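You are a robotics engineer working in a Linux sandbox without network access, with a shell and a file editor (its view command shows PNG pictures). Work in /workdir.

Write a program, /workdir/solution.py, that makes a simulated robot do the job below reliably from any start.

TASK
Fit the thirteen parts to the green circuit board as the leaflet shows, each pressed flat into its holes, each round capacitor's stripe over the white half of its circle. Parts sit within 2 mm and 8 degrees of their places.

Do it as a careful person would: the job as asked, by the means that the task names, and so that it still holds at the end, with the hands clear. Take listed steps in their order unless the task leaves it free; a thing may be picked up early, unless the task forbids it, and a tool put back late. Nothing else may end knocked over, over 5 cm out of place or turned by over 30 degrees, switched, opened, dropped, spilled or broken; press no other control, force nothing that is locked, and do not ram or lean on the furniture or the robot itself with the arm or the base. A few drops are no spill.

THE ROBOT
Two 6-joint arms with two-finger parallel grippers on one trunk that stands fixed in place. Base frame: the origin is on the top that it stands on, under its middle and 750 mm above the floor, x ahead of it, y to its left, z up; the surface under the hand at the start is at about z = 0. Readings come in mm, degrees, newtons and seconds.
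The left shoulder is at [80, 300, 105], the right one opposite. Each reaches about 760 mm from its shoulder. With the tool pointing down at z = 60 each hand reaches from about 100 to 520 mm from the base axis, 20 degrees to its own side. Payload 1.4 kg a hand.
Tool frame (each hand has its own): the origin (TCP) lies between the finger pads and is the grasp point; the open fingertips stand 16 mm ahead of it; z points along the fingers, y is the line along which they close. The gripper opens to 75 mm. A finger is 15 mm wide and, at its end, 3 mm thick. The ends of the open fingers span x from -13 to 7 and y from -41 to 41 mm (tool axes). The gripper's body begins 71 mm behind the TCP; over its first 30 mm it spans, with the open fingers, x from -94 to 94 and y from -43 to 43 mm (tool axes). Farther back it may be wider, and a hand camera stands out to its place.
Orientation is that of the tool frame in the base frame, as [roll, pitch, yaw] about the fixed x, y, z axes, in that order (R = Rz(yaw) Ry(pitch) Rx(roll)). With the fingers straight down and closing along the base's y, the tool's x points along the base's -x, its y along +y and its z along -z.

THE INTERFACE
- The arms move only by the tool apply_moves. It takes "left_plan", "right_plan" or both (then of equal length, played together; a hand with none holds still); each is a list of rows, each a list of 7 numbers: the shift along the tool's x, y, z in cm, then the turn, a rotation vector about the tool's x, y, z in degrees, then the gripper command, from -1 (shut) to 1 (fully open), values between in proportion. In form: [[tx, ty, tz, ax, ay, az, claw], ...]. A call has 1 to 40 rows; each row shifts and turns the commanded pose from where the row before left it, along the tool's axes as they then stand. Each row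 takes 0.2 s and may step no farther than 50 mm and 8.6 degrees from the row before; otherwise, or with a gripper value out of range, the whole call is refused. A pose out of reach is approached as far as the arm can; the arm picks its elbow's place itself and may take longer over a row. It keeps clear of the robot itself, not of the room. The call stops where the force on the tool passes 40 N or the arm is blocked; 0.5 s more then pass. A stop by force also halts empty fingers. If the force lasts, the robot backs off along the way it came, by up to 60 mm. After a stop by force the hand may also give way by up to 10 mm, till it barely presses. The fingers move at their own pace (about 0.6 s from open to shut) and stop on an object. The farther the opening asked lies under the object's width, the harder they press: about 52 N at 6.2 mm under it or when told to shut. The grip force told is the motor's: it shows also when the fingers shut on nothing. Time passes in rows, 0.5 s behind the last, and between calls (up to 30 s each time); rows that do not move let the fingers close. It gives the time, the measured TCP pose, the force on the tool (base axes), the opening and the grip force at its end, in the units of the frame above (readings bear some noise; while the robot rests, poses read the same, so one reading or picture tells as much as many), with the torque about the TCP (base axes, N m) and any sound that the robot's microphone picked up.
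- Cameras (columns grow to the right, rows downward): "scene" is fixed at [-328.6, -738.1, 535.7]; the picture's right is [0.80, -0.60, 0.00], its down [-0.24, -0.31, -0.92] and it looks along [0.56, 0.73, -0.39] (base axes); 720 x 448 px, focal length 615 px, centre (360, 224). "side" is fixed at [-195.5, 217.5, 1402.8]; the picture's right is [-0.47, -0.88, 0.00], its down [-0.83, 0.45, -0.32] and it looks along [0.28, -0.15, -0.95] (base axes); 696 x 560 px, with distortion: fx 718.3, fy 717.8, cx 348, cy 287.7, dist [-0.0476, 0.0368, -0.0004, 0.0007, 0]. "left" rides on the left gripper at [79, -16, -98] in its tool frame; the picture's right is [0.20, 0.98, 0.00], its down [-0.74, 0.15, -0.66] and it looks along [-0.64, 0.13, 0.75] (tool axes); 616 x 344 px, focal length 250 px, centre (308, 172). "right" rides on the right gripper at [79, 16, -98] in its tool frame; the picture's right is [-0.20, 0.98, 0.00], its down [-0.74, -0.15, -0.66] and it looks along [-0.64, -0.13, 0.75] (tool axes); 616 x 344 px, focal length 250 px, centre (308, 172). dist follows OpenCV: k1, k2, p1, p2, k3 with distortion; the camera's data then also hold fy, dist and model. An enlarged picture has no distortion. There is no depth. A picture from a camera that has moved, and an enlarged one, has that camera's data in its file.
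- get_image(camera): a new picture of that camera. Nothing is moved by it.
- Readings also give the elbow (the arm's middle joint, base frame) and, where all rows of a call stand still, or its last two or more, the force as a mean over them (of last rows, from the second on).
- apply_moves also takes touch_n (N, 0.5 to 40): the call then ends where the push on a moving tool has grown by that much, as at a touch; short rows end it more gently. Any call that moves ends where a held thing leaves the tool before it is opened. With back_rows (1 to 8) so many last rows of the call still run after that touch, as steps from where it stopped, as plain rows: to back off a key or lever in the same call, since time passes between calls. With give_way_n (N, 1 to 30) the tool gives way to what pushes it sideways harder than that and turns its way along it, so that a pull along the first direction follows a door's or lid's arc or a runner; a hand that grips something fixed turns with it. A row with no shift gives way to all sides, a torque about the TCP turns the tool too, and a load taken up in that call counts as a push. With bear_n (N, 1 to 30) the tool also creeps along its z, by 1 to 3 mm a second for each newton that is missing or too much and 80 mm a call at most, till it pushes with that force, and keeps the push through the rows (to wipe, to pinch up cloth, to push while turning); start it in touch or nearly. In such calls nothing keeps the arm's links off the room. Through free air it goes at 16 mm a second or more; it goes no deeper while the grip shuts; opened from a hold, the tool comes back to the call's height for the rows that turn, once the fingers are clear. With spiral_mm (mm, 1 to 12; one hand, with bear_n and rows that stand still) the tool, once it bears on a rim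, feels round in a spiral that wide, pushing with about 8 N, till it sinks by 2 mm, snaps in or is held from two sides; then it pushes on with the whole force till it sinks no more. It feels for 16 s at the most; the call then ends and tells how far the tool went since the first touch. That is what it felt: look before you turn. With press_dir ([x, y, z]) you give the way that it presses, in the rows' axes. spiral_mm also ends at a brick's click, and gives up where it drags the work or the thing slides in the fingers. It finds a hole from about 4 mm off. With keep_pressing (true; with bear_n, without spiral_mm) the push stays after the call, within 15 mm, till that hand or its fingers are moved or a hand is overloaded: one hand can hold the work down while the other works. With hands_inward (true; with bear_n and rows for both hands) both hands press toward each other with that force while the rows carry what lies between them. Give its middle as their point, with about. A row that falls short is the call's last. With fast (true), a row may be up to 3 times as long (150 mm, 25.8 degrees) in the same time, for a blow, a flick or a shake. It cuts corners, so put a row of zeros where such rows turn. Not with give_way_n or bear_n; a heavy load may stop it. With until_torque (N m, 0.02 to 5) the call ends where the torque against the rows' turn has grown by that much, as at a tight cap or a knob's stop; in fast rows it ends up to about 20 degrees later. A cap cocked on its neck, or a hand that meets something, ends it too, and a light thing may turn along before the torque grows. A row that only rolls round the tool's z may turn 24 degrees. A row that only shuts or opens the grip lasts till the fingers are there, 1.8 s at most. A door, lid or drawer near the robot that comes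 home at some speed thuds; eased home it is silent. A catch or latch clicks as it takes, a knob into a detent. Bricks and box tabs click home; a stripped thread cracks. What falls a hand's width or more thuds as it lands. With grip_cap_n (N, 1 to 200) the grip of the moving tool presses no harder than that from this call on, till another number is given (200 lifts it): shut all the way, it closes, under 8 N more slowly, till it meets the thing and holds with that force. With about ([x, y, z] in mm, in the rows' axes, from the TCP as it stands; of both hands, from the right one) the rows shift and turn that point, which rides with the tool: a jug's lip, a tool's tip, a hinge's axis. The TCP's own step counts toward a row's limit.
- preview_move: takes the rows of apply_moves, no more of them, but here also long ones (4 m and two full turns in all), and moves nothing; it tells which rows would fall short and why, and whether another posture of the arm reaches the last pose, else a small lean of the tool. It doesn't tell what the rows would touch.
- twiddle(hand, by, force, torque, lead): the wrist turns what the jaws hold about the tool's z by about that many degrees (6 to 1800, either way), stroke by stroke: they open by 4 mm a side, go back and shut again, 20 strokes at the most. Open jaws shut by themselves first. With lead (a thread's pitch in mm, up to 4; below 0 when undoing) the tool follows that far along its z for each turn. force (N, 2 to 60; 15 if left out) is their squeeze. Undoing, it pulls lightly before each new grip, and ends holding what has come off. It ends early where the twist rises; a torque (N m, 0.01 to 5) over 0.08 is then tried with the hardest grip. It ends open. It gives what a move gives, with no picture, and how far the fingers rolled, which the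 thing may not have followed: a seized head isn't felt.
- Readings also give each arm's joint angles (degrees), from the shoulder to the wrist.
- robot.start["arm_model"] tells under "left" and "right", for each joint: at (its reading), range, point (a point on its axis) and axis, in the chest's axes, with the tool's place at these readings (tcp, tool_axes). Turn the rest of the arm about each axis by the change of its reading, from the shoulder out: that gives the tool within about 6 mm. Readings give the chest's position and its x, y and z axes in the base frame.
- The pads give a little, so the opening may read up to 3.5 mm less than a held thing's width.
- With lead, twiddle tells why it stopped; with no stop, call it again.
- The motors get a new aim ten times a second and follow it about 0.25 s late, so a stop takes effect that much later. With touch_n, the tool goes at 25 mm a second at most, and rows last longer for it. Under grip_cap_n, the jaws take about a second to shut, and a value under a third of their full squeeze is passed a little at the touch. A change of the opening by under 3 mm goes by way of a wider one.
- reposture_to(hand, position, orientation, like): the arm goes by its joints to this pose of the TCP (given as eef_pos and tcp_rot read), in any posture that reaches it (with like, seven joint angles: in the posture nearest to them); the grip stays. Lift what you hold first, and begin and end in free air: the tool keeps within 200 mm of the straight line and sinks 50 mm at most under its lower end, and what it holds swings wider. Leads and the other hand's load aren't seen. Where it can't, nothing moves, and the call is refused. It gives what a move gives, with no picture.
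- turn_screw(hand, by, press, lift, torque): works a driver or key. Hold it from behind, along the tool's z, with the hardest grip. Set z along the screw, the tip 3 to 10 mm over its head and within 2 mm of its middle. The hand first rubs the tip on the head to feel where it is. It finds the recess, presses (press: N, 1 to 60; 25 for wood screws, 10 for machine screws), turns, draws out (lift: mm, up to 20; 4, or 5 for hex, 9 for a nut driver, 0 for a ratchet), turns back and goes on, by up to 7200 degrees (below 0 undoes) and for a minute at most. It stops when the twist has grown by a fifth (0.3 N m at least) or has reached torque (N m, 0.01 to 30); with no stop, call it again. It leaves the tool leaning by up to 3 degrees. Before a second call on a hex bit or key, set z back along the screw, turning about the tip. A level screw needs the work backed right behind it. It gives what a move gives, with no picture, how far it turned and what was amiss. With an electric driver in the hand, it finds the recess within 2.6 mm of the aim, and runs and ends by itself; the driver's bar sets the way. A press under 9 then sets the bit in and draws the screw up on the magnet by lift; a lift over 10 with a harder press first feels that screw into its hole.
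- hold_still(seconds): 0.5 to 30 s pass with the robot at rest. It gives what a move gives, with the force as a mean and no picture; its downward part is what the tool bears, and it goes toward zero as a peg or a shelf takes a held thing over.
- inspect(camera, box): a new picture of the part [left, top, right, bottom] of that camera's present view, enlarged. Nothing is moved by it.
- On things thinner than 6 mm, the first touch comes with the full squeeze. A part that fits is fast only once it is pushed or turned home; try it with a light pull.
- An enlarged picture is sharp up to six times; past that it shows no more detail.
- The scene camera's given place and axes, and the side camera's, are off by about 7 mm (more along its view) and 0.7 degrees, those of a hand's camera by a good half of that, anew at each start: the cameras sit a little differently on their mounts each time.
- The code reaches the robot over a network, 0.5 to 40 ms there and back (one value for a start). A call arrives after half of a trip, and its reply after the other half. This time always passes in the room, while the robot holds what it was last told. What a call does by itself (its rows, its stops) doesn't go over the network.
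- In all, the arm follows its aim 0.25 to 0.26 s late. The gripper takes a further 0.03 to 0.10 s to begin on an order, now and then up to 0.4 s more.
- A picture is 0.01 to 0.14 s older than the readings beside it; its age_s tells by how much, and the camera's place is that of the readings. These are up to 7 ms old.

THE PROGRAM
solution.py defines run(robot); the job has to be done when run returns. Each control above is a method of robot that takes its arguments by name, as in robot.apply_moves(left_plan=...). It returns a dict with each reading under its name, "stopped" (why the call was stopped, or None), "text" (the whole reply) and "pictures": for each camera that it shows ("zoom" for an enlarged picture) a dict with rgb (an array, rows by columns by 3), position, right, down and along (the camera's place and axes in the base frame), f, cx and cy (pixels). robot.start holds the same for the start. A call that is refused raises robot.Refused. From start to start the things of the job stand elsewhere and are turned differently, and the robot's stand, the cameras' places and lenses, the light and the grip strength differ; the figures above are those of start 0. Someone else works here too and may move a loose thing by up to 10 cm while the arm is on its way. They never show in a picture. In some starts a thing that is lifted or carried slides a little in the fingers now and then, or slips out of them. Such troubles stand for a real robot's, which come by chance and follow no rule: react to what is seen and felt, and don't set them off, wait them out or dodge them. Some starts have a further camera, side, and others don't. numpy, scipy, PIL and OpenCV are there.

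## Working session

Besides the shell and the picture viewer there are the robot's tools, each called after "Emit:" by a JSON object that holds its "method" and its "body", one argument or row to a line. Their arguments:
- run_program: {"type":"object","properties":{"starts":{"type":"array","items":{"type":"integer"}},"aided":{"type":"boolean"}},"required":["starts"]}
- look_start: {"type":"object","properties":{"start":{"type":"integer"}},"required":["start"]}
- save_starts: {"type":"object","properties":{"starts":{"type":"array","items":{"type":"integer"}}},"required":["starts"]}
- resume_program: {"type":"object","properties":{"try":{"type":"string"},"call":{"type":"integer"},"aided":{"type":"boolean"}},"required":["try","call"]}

Start 0 reads:
time_s: 0.0
left_eef_pos: [399.1, 294.0, 125.4]
left_tcp_rot: [-179.2, -0.3, -179.5]
left_wrist_force: [0.2, 0.2, 0.1]
left_torque: [0.01, -0.02, -0.02]
left_gripper_width: 75.0
left_gripper_force: 0.1
left_joint angles: [0.5, 25.3, 0.0, 73.5, 81.5, 89.2, 1.1]
left_elbow: [193.1, 298.9, 344.1]
right_eef_pos: [397.2, -293.7, 124.7]
right_tcp_rot: [179.2, -0.7, 179.4]
right_wrist_force: [-0.1, -0.9, 0.3]
right_torque: [-0.04, -0.03, 0.0]
right_gripper_width: 75.0
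right_gripper_force: 0.0
right_joint angles: [0.5, 25.2, 0.0, 73.9, 81.6, 89.1, 1.1]
right_elbow: [192.1, -298.8, 343.8]
chest position: [0.0, -0.1, 105.1]
chest axes: [[1.0, 0.0, 0.0], [0.0, 1.0, 0.0], [0.0, 0.0, 1.0]]
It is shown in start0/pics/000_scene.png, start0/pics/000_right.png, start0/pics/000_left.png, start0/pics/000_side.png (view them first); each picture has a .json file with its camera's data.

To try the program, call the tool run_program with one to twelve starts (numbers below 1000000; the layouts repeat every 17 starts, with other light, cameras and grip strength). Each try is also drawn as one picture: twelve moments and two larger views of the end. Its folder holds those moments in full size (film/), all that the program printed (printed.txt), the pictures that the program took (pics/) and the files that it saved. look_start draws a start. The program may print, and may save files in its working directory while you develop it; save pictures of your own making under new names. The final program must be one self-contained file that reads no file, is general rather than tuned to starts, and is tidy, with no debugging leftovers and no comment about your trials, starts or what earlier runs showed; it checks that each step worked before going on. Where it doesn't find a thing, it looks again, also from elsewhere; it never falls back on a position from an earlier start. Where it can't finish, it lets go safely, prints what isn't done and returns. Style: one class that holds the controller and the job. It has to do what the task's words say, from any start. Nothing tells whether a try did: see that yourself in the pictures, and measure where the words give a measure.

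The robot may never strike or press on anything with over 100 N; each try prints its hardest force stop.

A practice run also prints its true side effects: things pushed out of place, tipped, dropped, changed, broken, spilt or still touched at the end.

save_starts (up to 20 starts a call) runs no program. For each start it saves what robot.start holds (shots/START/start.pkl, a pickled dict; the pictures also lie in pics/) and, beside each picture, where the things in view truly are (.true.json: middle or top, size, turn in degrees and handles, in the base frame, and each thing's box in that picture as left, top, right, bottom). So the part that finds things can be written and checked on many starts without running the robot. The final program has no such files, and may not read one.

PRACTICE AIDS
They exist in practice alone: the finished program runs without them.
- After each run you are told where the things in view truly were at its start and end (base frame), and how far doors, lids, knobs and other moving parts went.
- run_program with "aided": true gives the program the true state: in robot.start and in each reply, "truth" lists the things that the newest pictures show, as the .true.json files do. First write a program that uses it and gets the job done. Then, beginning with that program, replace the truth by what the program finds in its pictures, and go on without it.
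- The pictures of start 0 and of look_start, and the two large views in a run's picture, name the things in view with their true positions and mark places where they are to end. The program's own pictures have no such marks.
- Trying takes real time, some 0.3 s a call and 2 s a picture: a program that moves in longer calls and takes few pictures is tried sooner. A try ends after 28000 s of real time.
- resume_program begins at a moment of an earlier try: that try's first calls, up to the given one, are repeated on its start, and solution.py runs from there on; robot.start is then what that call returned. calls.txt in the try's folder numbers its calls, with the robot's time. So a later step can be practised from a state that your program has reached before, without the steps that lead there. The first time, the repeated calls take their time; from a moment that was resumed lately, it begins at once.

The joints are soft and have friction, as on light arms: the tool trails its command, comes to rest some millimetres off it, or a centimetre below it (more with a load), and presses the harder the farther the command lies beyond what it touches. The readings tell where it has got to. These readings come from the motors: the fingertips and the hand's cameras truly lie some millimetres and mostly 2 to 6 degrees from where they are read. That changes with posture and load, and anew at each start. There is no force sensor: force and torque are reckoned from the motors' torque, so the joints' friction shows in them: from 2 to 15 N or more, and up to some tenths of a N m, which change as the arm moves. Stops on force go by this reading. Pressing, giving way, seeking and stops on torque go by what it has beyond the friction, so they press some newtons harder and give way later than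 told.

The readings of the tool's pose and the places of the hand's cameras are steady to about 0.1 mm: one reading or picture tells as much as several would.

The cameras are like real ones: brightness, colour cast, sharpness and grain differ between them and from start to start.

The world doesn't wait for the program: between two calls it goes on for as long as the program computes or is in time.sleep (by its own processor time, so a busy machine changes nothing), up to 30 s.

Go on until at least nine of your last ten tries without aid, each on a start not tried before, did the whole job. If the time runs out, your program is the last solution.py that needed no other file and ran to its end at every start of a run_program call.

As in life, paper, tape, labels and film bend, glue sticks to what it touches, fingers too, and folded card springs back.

```bash
cd /workdir; ls -laR . | head -50; cat start0/pics/*.json; nproc; free -g; python3 -c "import cv2, scipy, numpy; print(cv2.__version__, scipy.__version__, numpy.__version__)"
```

```text
.:
total 16
drwxr-xr-x  4 agent agent 4096 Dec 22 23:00 .
drwxr-xr-x 22 root  root  4096 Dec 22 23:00 ..
drwxr-xr-x  2 agent agent 4096 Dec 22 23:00 pics
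drwxr-xr-x  3 agent agent 4096 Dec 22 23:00 start0

./pics:
total 8
drwxr-xr-x 2 agent agent 4096 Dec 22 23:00 .
drwxr-xr-x 4 agent agent 4096 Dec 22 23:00 ..

./start0:
total 12
drwxr-xr-x 3 agent agent 4096 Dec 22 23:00 .
drwxr-xr-x 4 agent agent 4096 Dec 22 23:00 ..
drwxr-xr-x 2 agent agent 4096 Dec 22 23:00 pics

./start0/pics:
total 1836
drwxr-xr-x 2 agent agent   4096 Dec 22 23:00 .
drwxr-xr-x 3 agent agent   4096 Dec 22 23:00 ..
-rw-r--r-- 1 agent agent    195 Jan  1  1970 000_left.json
-rw-r--r-- 1 agent agent 318090 Jan  1  1970 000_left.png
-rw-r--r-- 1 agent agent    197 Jan  1  1970 000_right.json
-rw-r--r-- 1 agent agent 305645 Jan  1  1970 000_right.png
-rw-r--r-- 1 agent agent    197 Jan  1  1970 000_scene.json
-rw-r--r-- 1 agent agent 592957 Jan  1  1970 000_scene.png
-rw-r--r-- 1 agent agent    277 Jan  1  1970 000_side.json
-rw-r--r-- 1 agent agent 630866 Jan  1  1970 000_side.png
{"position": [320.8, 279.2, 223.5], "right": [-0.2118, 0.9773, -0.0132], "down": [0.7406, 0.1692, 0.6503], "along": [0.6377, 0.128, -0.7595], "f": 250.0, "cx": 308.0, "cy": 172.0, "age_s": 0.025}{"position": [319.0, -277.8, 224.2], "right": [0.2135, 0.9769, 0.0117], "down": [0.7443, -0.1704, 0.6457], "along": [0.6328, -0.1292, -0.7635], "f": 250.0, "cx": 308.0, "cy": 172.0, "age_s": 0.037}{"position": [-328.6, -738.1, 535.7], "right": [0.7965, -0.6047, 0.0], "down": [-0.2358, -0.3106, -0.9208], "along": [0.5568, 0.7334, -0.3899], "f": 615.4, "cx": 360.0, "cy": 224.0, "age_s": 0.092}{"position": [-195.5, 217.5, 1402.8], "right": [-0.4724, -0.8814, 0.0], "down": [-0.8343, 0.4471, -0.3225], "along": [0.2842, -0.1523, -0.9466], "f": 718.3, "cx": 348.0, "cy": 287.7, "fy": 717.8, "dist": [-0.0476, 0.0368, -0.0004, 0.0007, 0], "model": "radial", "age_s": 0.102}2
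               total        used        free      shared  buff/cache   available
Mem:               3           0           3           0           0           3
Swap:              0           0           0
4.12.0 1.16.1 2.3.5
```

View /workdir/start0/pics/000_scene.png

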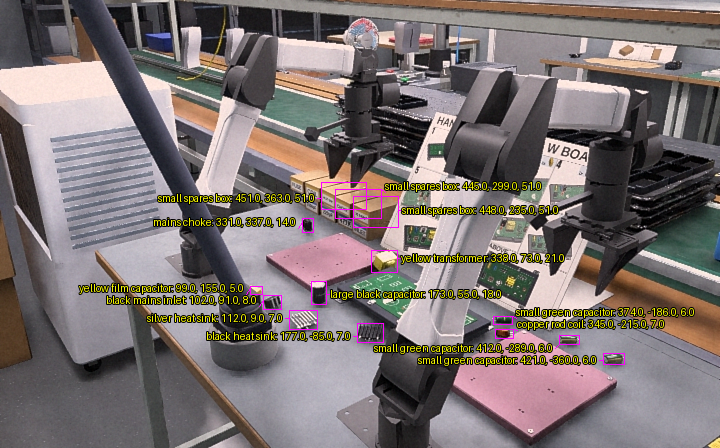

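View /workdir/start0/pics/000_right.png

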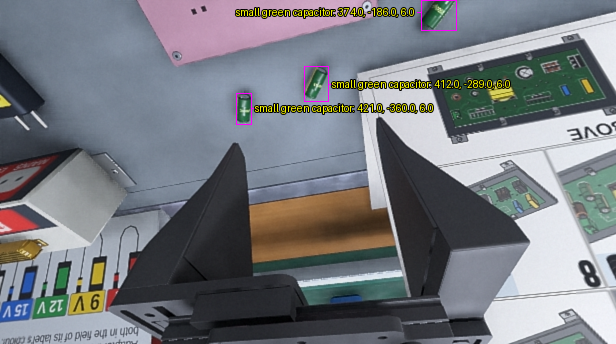

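View /workdir/start0/pics/000_left.png

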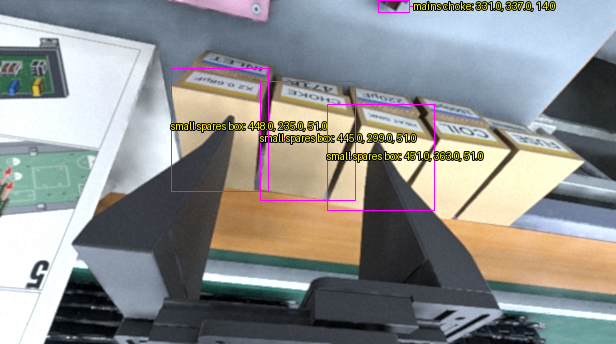

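View /workdir/start0/pics/000_side.png

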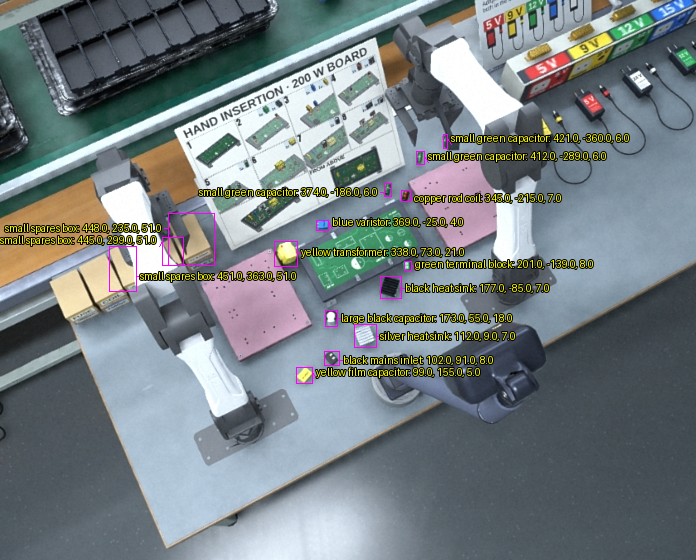

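Emit:
{"method": "save_starts", "body": {
  "starts": [0,1,2,3,4,5,6,7,8,9,10,11,12,13,14,15,16]
}}

```text
shots/0: start.pkl, pics/000_scene.true.json, pics/000_right.true.json, pics/000_left.true.json, pics/000_side.true.json
shots/1: start.pkl, pics/000_scene.true.json, pics/000_right.true.json, pics/000_left.true.json, pics/000_side.true.json
shots/2: start.pkl, pics/000_scene.true.json, pics/000_right.true.json, pics/000_left.true.json, pics/000_side.true.json
shots/3: start.pkl, pics/000_scene.true.json, pics/000_right.true.json, pics/000_left.true.json, pics/000_side.true.json
shots/4: start.pkl, pics/000_scene.true.json, pics/000_right.true.json, pics/000_left.true.json, pics/000_side.true.json
shots/5: start.pkl, pics/000_scene.true.json, pics/000_right.true.json, pics/000_left.true.json, pics/000_side.true.json
start 6: the simulator could not run this start; take another
shots/7: start.pkl, pics/000_scene.true.json, pics/000_right.true.json, pics/000_left.true.json, pics/000_side.true.json
shots/8: start.pkl, pics/000_scene.true.json, pics/000_right.true.json, pics/000_left.true.json, pics/000_side.true.json
shots/9: start.pkl, pics/000_scene.true.json, pics/000_right.true.json, pics/000_left.true.json, pics/000_side.true.json
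start 10: the simulator could not run this start; take another
shots/11: start.pkl, pics/000_scene.true.json, pics/000_right.true.json, pics/000_left.true.json, pics/000_side.true.json
shots/12: start.pkl, pics/000_scene.true.json, pics/000_right.true.json, pics/000_left.true.json, pics/000_side.true.json
shots/13: start.pkl, pics/000_scene.true.json, pics/000_right.true.json, pics/000_left.true.json, pics/000_side.true.json
shots/14: start.pkl, pics/000_scene.true.json, pics/000_right.true.json, pics/000_left.true.json, pics/000_side.true.json
shots/15: start.pkl, pics/000_scene.true.json, pics/000_right.true.json, pics/000_left.true.json, pics/000_side.true.json
shots/16: start.pkl, pics/000_scene.true.json, pics/000_right.true.json, pics/000_left.true.json, pics/000_side.true.json
```

Emit:
{"method": "look_start", "body": {
  "start": 1
}}

```text
time_s: 0.0
left_eef_pos: [398.7, 293.6, 115.6]
left_tcp_rot: [-179.2, -0.3, -179.8]
left_wrist_force: [0.6, -0.1, -0.4]
left_torque: [-0.02, -0.04, 0.04]
left_gripper_width: 75.0
left_gripper_force: 0.0
left_joint angles: [0.6, 25.1, 0.0, 76.0, 79.2, 89.2, 0.8]
left_elbow: [192.1, 298.9, 343.9]
right_eef_pos: [397.8, -294.2, 123.1]
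right_tcp_rot: [179.3, -0.8, 179.5]
right_wrist_force: [-0.6, -0.6, -0.2]
right_torque: [0.0, 0.01, -0.03]
right_gripper_width: 75.0
right_gripper_force: 0.0
right_joint angles: [0.5, 25.5, 0.0, 73.9, 81.4, 89.3, 1.0]
right_elbow: [193.9, -298.9, 343.1]
chest position: [-0.2, 0.1, 104.8]
chest axes: [[1.0, 0.0, 0.0], [0.0, 1.0, 0.0], [0.0, 0.0, 1.0]]
pictures: runs/002_start1/pics/000_scene.png, runs/002_start1/pics/000_right.png, runs/002_start1/pics/000_left.png, runs/002_start1/pics/000_side.png
```

```bash
cd /workdir; ls shots/0 shots/0/pics; python3 -c "
import json,pickle
for c in ['scene','side','left','right']:
    print(c); 
    d=json.load(open(f'shots/0/pics/000_{c}.true.json'))
    if isinstance(d,list):
        for x in d: print(x)
    else: print(d)
s=pickle.load(open('shots/0/start.pkl','rb'))
for k,v in s.items():
    if k!='pictures': print(k,':',v)
for k,v in s['pictures'].items(): print(k,{a:(b if a!='rgb' else b.shape) for a,b in v.items()})
"
```

```text
shots/0:
pics
start.pkl

shots/0/pics:
000_left.json
000_left.png
000_left.true.json
000_right.json
000_right.png
000_right.true.json
000_scene.json
000_scene.png
000_scene.true.json
000_side.json
000_side.png
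000_side.true.json
scene
{'time_s': 0.0, 'things': [{'name': 'black mains inlet', 'centre': [102.0, 91.0, 8.0], 'size': [16.0, 24.0, 20.0], 'yaw': -80.0, 'tilt': 19, 'foot_top_z': [-4.0, 19.0], 'box': [263, 295, 281, 309]}, {'name': 'yellow film capacitor', 'centre': [99.0, 155.0, 5.0], 'size': [10.0, 26.0, 24.0], 'yaw': -158.0, 'tilt': 90, 'foot_top_z': [0.0, 10.0], 'box': [250, 286, 262, 294]}, {'name': 'blue varistor', 'centre': [369.0, -25.0, 4.0], 'size': [8.0, 18.0, 24.0], 'yaw': -114.0, 'tilt': 90, 'foot_top_z': [0.0, 8.0]}, {'name': 'mains choke', 'centre': [331.0, 337.0, 14.0], 'size': [24.0, 18.0, 28.0], 'yaw': -103.0, 'tilt': 0, 'foot_top_z': [0.0, 28.0], 'box': [302, 218, 313, 232]}, {'name': 'large black capacitor', 'centre': [173.0, 55.0, 18.0], 'size': [25.0, 25.0, 37.0], 'yaw': -27.0, 'tilt': 0, 'foot_top_z': [0.0, 37.0], 'box': [311, 281, 326, 304]}, {'name': 'silver heat sink', 'centre': [112.0, 9.0, 7.0], 'size': [36.0, 14.0, 37.0], 'yaw': 173.0, 'tilt': 90, 'foot_top_z': [0.0, 14.0], 'box': [289, 310, 317, 329]}, {'name': 'yellow transformer', 'centre': [338.0, 73.0, 21.0], 'size': [36.0, 38.0, 34.0], 'yaw': 179.0, 'tilt': 17, 'foot_top_z': [-1.0, 43.0], 'box': [371, 250, 397, 272]}, {'name': 'black heat sink', 'centre': [177.0, -85.0, 7.0], 'size': [36.0, 14.0, 37.0], 'yaw': 135.0, 'tilt': 90, 'foot_top_z': [0.0, 14.0], 'box': [357, 323, 383, 342]}, {'name': 'green terminal block', 'centre': [201.0, -139.0, 8.0], 'size': [12.0, 16.0, 20.0], 'yaw': 62.0, 'tilt': 27, 'foot_top_z': [-4.0, 21.0]}, {'name': 'copper rod coil', 'centre': [345.0, -215.0, 7.0], 'size': [13.0, 13.0, 26.0], 'yaw': -133.0, 'tilt': 90, 'foot_top_z': [0.0, 13.0], 'box': [495, 329, 513, 338]}, {'name': 'small green capacitor', 'centre': [374.0, -186.0, 6.0], 'size': [13.0, 13.0, 30.0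], 'yaw': -131.0, 'tilt': 90, 'foot_top_z': [0.0, 13.0], 'box': [493, 316, 512, 324]}, {'name': 'small green capacitor', 'centre': [412.0, -289.0, 6.0], 'size': [13.0, 13.0, 30.0], 'yaw': 53.0, 'tilt': 90, 'foot_top_z': [0.0, 13.0], 'box': [559, 335, 579, 344]}, {'name': 'small green capacitor', 'centre': [421.0, -360.0, 6.0], 'size': [13.0, 13.0, 30.0], 'yaw': 65.0, 'tilt': 90, 'foot_top_z': [0.0, 13.0], 'box': [603, 353, 624, 364]}, {'name': 'small spares box', 'centre': [445.0, 299.0, 51.0], 'size': [58.0, 86.0, 34.0], 'yaw': -91.0, 'tilt': 0, 'foot_top_z': [34.0, 68.0], 'box': [335, 189, 381, 218]}, {'name': 'small spares box', 'centre': [448.0, 235.0, 51.0], 'size': [58.0, 86.0, 34.0], 'yaw': -90.0, 'tilt': 0, 'foot_top_z': [34.0, 68.0], 'box': [353, 196, 398, 227]}, {'name': 'small spares box', 'centre': [451.0, 363.0, 51.0], 'size': [58.0, 86.0, 34.0], 'yaw': -92.0, 'tilt': 0, 'foot_top_z': [34.0, 68.0], 'box': [321, 182, 366, 209]}]}
side
{'time_s': 0.0, 'things': [{'name': 'black mains inlet', 'centre': [102.0, 91.0, 8.0], 'size': [16.0, 24.0, 20.0], 'yaw': -80.0, 'tilt': 19, 'foot_top_z': [-4.0, 19.0], 'box': [324, 351, 339, 365]}, {'name': 'yellow film capacitor', 'centre': [99.0, 155.0, 5.0], 'size': [10.0, 26.0, 24.0], 'yaw': -158.0, 'tilt': 90, 'foot_top_z': [0.0, 10.0], 'box': [296, 367, 312, 383]}, {'name': 'blue varistor', 'centre': [369.0, -25.0, 4.0], 'size': [8.0, 18.0, 24.0], 'yaw': -114.0, 'tilt': 90, 'foot_top_z': [0.0, 8.0], 'box': [316, 220, 328, 230]}, {'name': 'mains choke', 'centre': [331.0, 337.0, 14.0], 'size': [24.0, 18.0, 28.0], 'yaw': -103.0, 'tilt': 0, 'foot_top_z': [0.0, 28.0]}, {'name': 'large black capacitor', 'centre': [173.0, 55.0, 18.0], 'size': [25.0, 25.0, 37.0], 'yaw': -27.0, 'tilt': 0, 'foot_top_z': [0.0, 37.0], 'box': [325, 310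, 337, 326]}, {'name': 'silver heat sink', 'centre': [112.0, 9.0, 7.0], 'size': [36.0, 14.0, 37.0], 'yaw': 173.0, 'tilt': 90, 'foot_top_z': [0.0, 14.0], 'box': [354, 324, 376, 347]}, {'name': 'yellow transformer', 'centre': [338.0, 73.0, 21.0], 'size': [36.0, 38.0, 34.0], 'yaw': 179.0, 'tilt': 17, 'foot_top_z': [-1.0, 43.0], 'box': [274, 241, 297, 266]}, {'name': 'black heat sink', 'centre': [177.0, -85.0, 7.0], 'size': [36.0, 14.0, 37.0], 'yaw': 135.0, 'tilt': 90, 'foot_top_z': [0.0, 14.0], 'box': [380, 276, 401, 298]}, {'name': 'green terminal block', 'centre': [201.0, -139.0, 8.0], 'size': [12.0, 16.0, 20.0], 'yaw': 62.0, 'tilt': 27, 'foot_top_z': [-4.0, 21.0], 'box': [404, 261, 411, 270]}, {'name': 'copper rod coil', 'centre': [345.0, -215.0, 7.0], 'size': [13.0, 13.0, 26.0], 'yaw': -133.0, 'tilt': 90, 'foot_top_z': [0.0, 13.0], 'box': [401, 190, 410, 201]}, {'name': 'small green capacitor', 'centre': [374.0, -186.0, 6.0], 'size': [13.0, 13.0, 30.0], 'yaw': -131.0, 'tilt': 90, 'foot_top_z': [0.0, 13.0], 'box': [384, 183, 391, 196]}, {'name': 'small green capacitor', 'centre': [412.0, -289.0, 6.0], 'size': [13.0, 13.0, 30.0], 'yaw': 53.0, 'tilt': 90, 'foot_top_z': [0.0, 13.0], 'box': [416, 151, 424, 164]}, {'name': 'small green capacitor', 'centre': [421.0, -360.0, 6.0], 'size': [13.0, 13.0, 30.0], 'yaw': 65.0, 'tilt': 90, 'foot_top_z': [0.0, 13.0], 'box': [443, 134, 447, 148]}, {'name': 'small spares box', 'centre': [445.0, 299.0, 51.0], 'size': [58.0, 86.0, 34.0], 'yaw': -91.0, 'tilt': 0, 'foot_top_z': [34.0, 68.0], 'box': [162, 237, 183, 265]}, {'name': 'small spares box', 'centre': [448.0, 235.0, 51.0], 'size': [58.0, 86.0, 34.0], 'yaw': -90.0, 'tilt': 0, 'foot_top_z': [34.0, 68.0], 'box': [168, 213, 214, 265]}, {'name': 'small spares box', 'centre': [451.0, 363.0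, 51.0], 'size': [58.0, 86.0, 34.0], 'yaw': -92.0, 'tilt': 0, 'foot_top_z': [34.0, 68.0], 'box': [109, 246, 136, 291]}]}
left
{'time_s': 0.0, 'things': [{'name': 'black mains inlet', 'centre': [102.0, 91.0, 8.0], 'size': [16.0, 24.0, 20.0], 'yaw': -80.0, 'tilt': 19, 'foot_top_z': [-4.0, 19.0]}, {'name': 'yellow film capacitor', 'centre': [99.0, 155.0, 5.0], 'size': [10.0, 26.0, 24.0], 'yaw': -158.0, 'tilt': 90, 'foot_top_z': [0.0, 10.0]}, {'name': 'blue varistor', 'centre': [369.0, -25.0, 4.0], 'size': [8.0, 18.0, 24.0], 'yaw': -114.0, 'tilt': 90, 'foot_top_z': [0.0, 8.0]}, {'name': 'mains choke', 'centre': [331.0, 337.0, 14.0], 'size': [24.0, 18.0, 28.0], 'yaw': -103.0, 'tilt': 0, 'foot_top_z': [0.0, 28.0], 'box': [378, 0, 409, 12]}, {'name': 'large black capacitor', 'centre': [173.0, 55.0, 18.0], 'size': [25.0, 25.0, 37.0], 'yaw': -27.0, 'tilt': 0, 'foot_top_z': [0.0, 37.0]}, {'name': 'silver heat sink', 'centre': [112.0, 9.0, 7.0], 'size': [36.0, 14.0, 37.0], 'yaw': 173.0, 'tilt': 90, 'foot_top_z': [0.0, 14.0]}, {'name': 'yellow transformer', 'centre': [338.0, 73.0, 21.0], 'size': [36.0, 38.0, 34.0], 'yaw': 179.0, 'tilt': 17, 'foot_top_z': [-1.0, 43.0]}, {'name': 'black heat sink', 'centre': [177.0, -85.0, 7.0], 'size': [36.0, 14.0, 37.0], 'yaw': 135.0, 'tilt': 90, 'foot_top_z': [0.0, 14.0]}, {'name': 'green terminal block', 'centre': [201.0, -139.0, 8.0], 'size': [12.0, 16.0, 20.0], 'yaw': 62.0, 'tilt': 27, 'foot_top_z': [-4.0, 21.0]}, {'name': 'copper rod coil', 'centre': [345.0, -215.0, 7.0], 'size': [13.0, 13.0, 26.0], 'yaw': -133.0, 'tilt': 90, 'foot_top_z': [0.0, 13.0]}, {'name': 'small green capacitor', 'centre': [374.0, -186.0, 6.0], 'size': [13.0, 13.0, 30.0], 'yaw': -131.0, 'tilt': 90, 'foot_top_z': [0.0, 13.0]}, {'name': 'small green capacitor', 'centre': [412.0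, -289.0, 6.0], 'size': [13.0, 13.0, 30.0], 'yaw': 53.0, 'tilt': 90, 'foot_top_z': [0.0, 13.0]}, {'name': 'small green capacitor', 'centre': [421.0, -360.0, 6.0], 'size': [13.0, 13.0, 30.0], 'yaw': 65.0, 'tilt': 90, 'foot_top_z': [0.0, 13.0]}, {'name': 'small spares box', 'centre': [445.0, 299.0, 51.0], 'size': [58.0, 86.0, 34.0], 'yaw': -91.0, 'tilt': 0, 'foot_top_z': [34.0, 68.0], 'box': [260, 81, 355, 200]}, {'name': 'small spares box', 'centre': [448.0, 235.0, 51.0], 'size': [58.0, 86.0, 34.0], 'yaw': -90.0, 'tilt': 0, 'foot_top_z': [34.0, 68.0], 'box': [171, 68, 268, 191]}, {'name': 'small spares box', 'centre': [451.0, 363.0, 51.0], 'size': [58.0, 86.0, 34.0], 'yaw': -92.0, 'tilt': 0, 'foot_top_z': [34.0, 68.0], 'box': [327, 104, 434, 210]}]}
right
{'time_s': 0.0, 'things': [{'name': 'black mains inlet', 'centre': [102.0, 91.0, 8.0], 'size': [16.0, 24.0, 20.0], 'yaw': -80.0, 'tilt': 19, 'foot_top_z': [-4.0, 19.0]}, {'name': 'yellow film capacitor', 'centre': [99.0, 155.0, 5.0], 'size': [10.0, 26.0, 24.0], 'yaw': -158.0, 'tilt': 90, 'foot_top_z': [0.0, 10.0]}, {'name': 'blue varistor', 'centre': [369.0, -25.0, 4.0], 'size': [8.0, 18.0, 24.0], 'yaw': -114.0, 'tilt': 90, 'foot_top_z': [0.0, 8.0]}, {'name': 'mains choke', 'centre': [331.0, 337.0, 14.0], 'size': [24.0, 18.0, 28.0], 'yaw': -103.0, 'tilt': 0, 'foot_top_z': [0.0, 28.0]}, {'name': 'large black capacitor', 'centre': [173.0, 55.0, 18.0], 'size': [25.0, 25.0, 37.0], 'yaw': -27.0, 'tilt': 0, 'foot_top_z': [0.0, 37.0]}, {'name': 'silver heat sink', 'centre': [112.0, 9.0, 7.0], 'size': [36.0, 14.0, 37.0], 'yaw': 173.0, 'tilt': 90, 'foot_top_z': [0.0, 14.0]}, {'name': 'yellow transformer', 'centre': [338.0, 73.0, 21.0], 'size': [36.0, 38.0, 34.0], 'yaw': 179.0, 'tilt': 17, 'foot_top_z': [-1.0, 43.0]}, {'name': 'black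 heat sink', 'centre': [177.0, -85.0, 7.0], 'size': [36.0, 14.0, 37.0], 'yaw': 135.0, 'tilt': 90, 'foot_top_z': [0.0, 14.0]}, {'name': 'green terminal block', 'centre': [201.0, -139.0, 8.0], 'size': [12.0, 16.0, 20.0], 'yaw': 62.0, 'tilt': 27, 'foot_top_z': [-4.0, 21.0]}, {'name': 'copper rod coil', 'centre': [345.0, -215.0, 7.0], 'size': [13.0, 13.0, 26.0], 'yaw': -133.0, 'tilt': 90, 'foot_top_z': [0.0, 13.0]}, {'name': 'small green capacitor', 'centre': [374.0, -186.0, 6.0], 'size': [13.0, 13.0, 30.0], 'yaw': -131.0, 'tilt': 90, 'foot_top_z': [0.0, 13.0], 'box': [421, 0, 456, 30]}, {'name': 'small green capacitor', 'centre': [412.0, -289.0, 6.0], 'size': [13.0, 13.0, 30.0], 'yaw': 53.0, 'tilt': 90, 'foot_top_z': [0.0, 13.0], 'box': [304, 66, 328, 101]}, {'name': 'small green capacitor', 'centre': [421.0, -360.0, 6.0], 'size': [13.0, 13.0, 30.0], 'yaw': 65.0, 'tilt': 90, 'foot_top_z': [0.0, 13.0], 'box': [236, 93, 251, 124]}, {'name': 'small spares box', 'centre': [445.0, 299.0, 51.0], 'size': [58.0, 86.0, 34.0], 'yaw': -91.0, 'tilt': 0, 'foot_top_z': [34.0, 68.0]}, {'name': 'small spares box', 'centre': [448.0, 235.0, 51.0], 'size': [58.0, 86.0, 34.0], 'yaw': -90.0, 'tilt': 0, 'foot_top_z': [34.0, 68.0]}, {'name': 'small spares box', 'centre': [451.0, 363.0, 51.0], 'size': [58.0, 86.0, 34.0], 'yaw': -92.0, 'tilt': 0, 'foot_top_z': [34.0, 68.0]}]}
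stopped : None
text : time_s: 0.0
left_eef_pos: [399.1, 294.0, 125.4]
left_tcp_rot: [-179.2, -0.3, -179.5]
left_wrist_force: [0.2, 0.2, 0.1]
left_torque: [0.01, -0.02, -0.02]
left_gripper_width: 75.0
left_gripper_force: 0.1
left_joint angles: [0.5, 25.3, 0.0, 73.5, 81.5, 89.2, 1.1]
left_elbow: [193.1, 298.9, 344.1]
right_eef_pos: [397.2, -293.7, 124.7]
right_tcp_rot: [179.2, -0.7, 179.4]
right_wrist_force: [-0.1, -0.9, 0.3]
right_torque: [-0.04, -0.03, 0.0]
right_gripper_width: 75.0
right_gripper_force: 0.0
right_joint angles: [0.5, 25.2, 0.0, 73.9, 81.6, 89.1, 1.1]
right_elbow: [192.1, -298.8, 343.8]
chest position: [0.0, -0.1, 105.1]
chest axes: [[1.0, 0.0, 0.0], [0.0, 1.0, 0.0], [0.0, 0.0, 1.0]]
time_s : 0.0
left_eef_pos : [399.1, 294.0, 125.4]
left_tcp_rot : [-179.2, -0.3, -179.5]
left_wrist_force : [0.2, 0.2, 0.1]
left_torque : [0.01, -0.02, -0.02]
left_gripper_width : 75.0
left_gripper_force : 0.1
left_joint angles : [0.5, 25.3, 0.0, 73.5, 81.5, 89.2, 1.1]
left_elbow : [193.1, 298.9, 344.1]
right_eef_pos : [397.2, -293.7, 124.7]
right_tcp_rot : [179.2, -0.7, 179.4]
right_wrist_force : [-0.1, -0.9, 0.3]
right_torque : [-0.04, -0.03, 0.0]
right_gripper_width : 75.0
right_gripper_force : 0.0
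right_joint angles : [0.5, 25.2, 0.0, 73.9, 81.6, 89.1, 1.1]
right_elbow : [192.1, -298.8, 343.8]
chest position : [0.0, -0.1, 105.1]
chest axes : [[1.0, 0.0, 0.0], [0.0, 1.0, 0.0], [0.0, 0.0, 1.0]]
arm_model : {'left': {'at': [0.53, 25.32, 0.0, 73.49, 81.48, 89.17, 1.06], 'range': [[-148.0, 173.0], [-88.0, 118.0], [0.0, 0.0], [2.0, 175.0], [-88.0, 88.0], [2.0, 178.0], [-118.0, 118.0]], 'point': [[60.0, 300.0, -40.9], [80.0, 299.8, 0.0], [80.0, 299.8, 0.0], [192.9, 298.7, 238.7], [444.2, 296.4, 260.5], [483.3, 296.1, 186.3], [443.6, 295.9, 151.2]], 'axis': [[0.0, 0.0, -1.0], [0.0092, 1.0, 0.0], [0.0, 0.0, 0.0], [0.0092, 1.0, 0.0], [0.0092, 1.0, 0.0], [0.9999, -0.0092, -0.005], [0.0052, 0.0144, 0.9999]], 'slides': [False, False, False, False, False, False, False], 'tcp': [399.0, 293.7, 20.4], 'tool_axes': [[-0.9999, -0.0093, 0.0053], [-0.0094, 0.9999, -0.0143], [-0.0052, -0.0144, -0.9999]]}, 'right': {'at': [0.51, 25.21, 0.0, 73.88, 81.56, 89.15, 1.09], 'range': [[-148.0, 173.0], [-88.0, 118.0], [0.0, 0.0], [2.0, 175.0], [-88.0, 88.0], [2.0, 178.0], [-118.0, 118.0]], 'point': [[60.0, -300.0, -40.9], [80.0, -299.8, 0.0], [80.0, -299.8, 0.0], [192.4, -298.8, 238.9], [443.8, -296.6, 259.4], [482.5, -296.3, 185.0], [442.6, -296.1, 150.2]], 'axis': [[0.0, 0.0, 1.0], [-0.0088, 1.0, 0.0], [0.0, 0.0, 0.0], [-0.0088, 1.0, 0.0], [-0.0088, 1.0, 0.0], [-0.9999, -0.0088, 0.0113], [-0.0114, 0.0148, -0.9998]], 'slides': [False, False, False, False, False, False, False], 'tcp': [397.1, -293.7, 19.7], 'tool_axes': [[-0.9999, 0.0102, 0.0116], [0.0103, 0.9998, 0.0147], [-0.0114, 0.0148, -0.9998]]}}
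scene {'position': array([-328.6, -738.1,  535.7]), 'right': array([ 0.7965, -0.6047,  0.    ]), 'down': array([-0.2358, -0.3106, -0.9208]), 'along': array([ 0.5568,  0.7334, -0.3899]), 'f': 615.4, 'cx': 360.0, 'cy': 224.0, 'age_s': 0.092, 'rgb': (448, 720, 3)}
right {'position': array([ 319. , -277.8,  224.2]), 'right': array([0.2135, 0.9769, 0.0117]), 'down': array([ 0.7443, -0.1704,  0.6457]), 'along': array([ 0.6328, -0.1292, -0.7635]), 'f': 250.0, 'cx': 308.0, 'cy': 172.0, 'age_s': 0.037, 'rgb': (344, 616, 3)}
left {'position': array([320.8, 279.2, 223.5]), 'right': array([-0.2118,  0.9773, -0.0132]), 'down': array([0.7406, 0.1692, 0.6503]), 'along': array([ 0.6377,  0.128 , -0.7595]), 'f': 250.0, 'cx': 308.0, 'cy': 172.0, 'age_s': 0.025, 'rgb': (344, 616, 3)}
side {'position': array([-195.5,  217.5, 1402.8]), 'right': array([-0.4724, -0.8814,  0.    ]), 'down': array([-0.8343,  0.4471, -0.3225]), 'along': array([ 0.2842, -0.1523, -0.9466]), 'f': 718.3, 'cx': 348.0, 'cy': 287.7, 'fy': 717.8, 'dist': array([-0.0476,  0.0368, -0.0004,  0.0007,  0.    ]), 'model': 'radial', 'age_s': 0.102, 'rgb': (560, 696, 3)}
```

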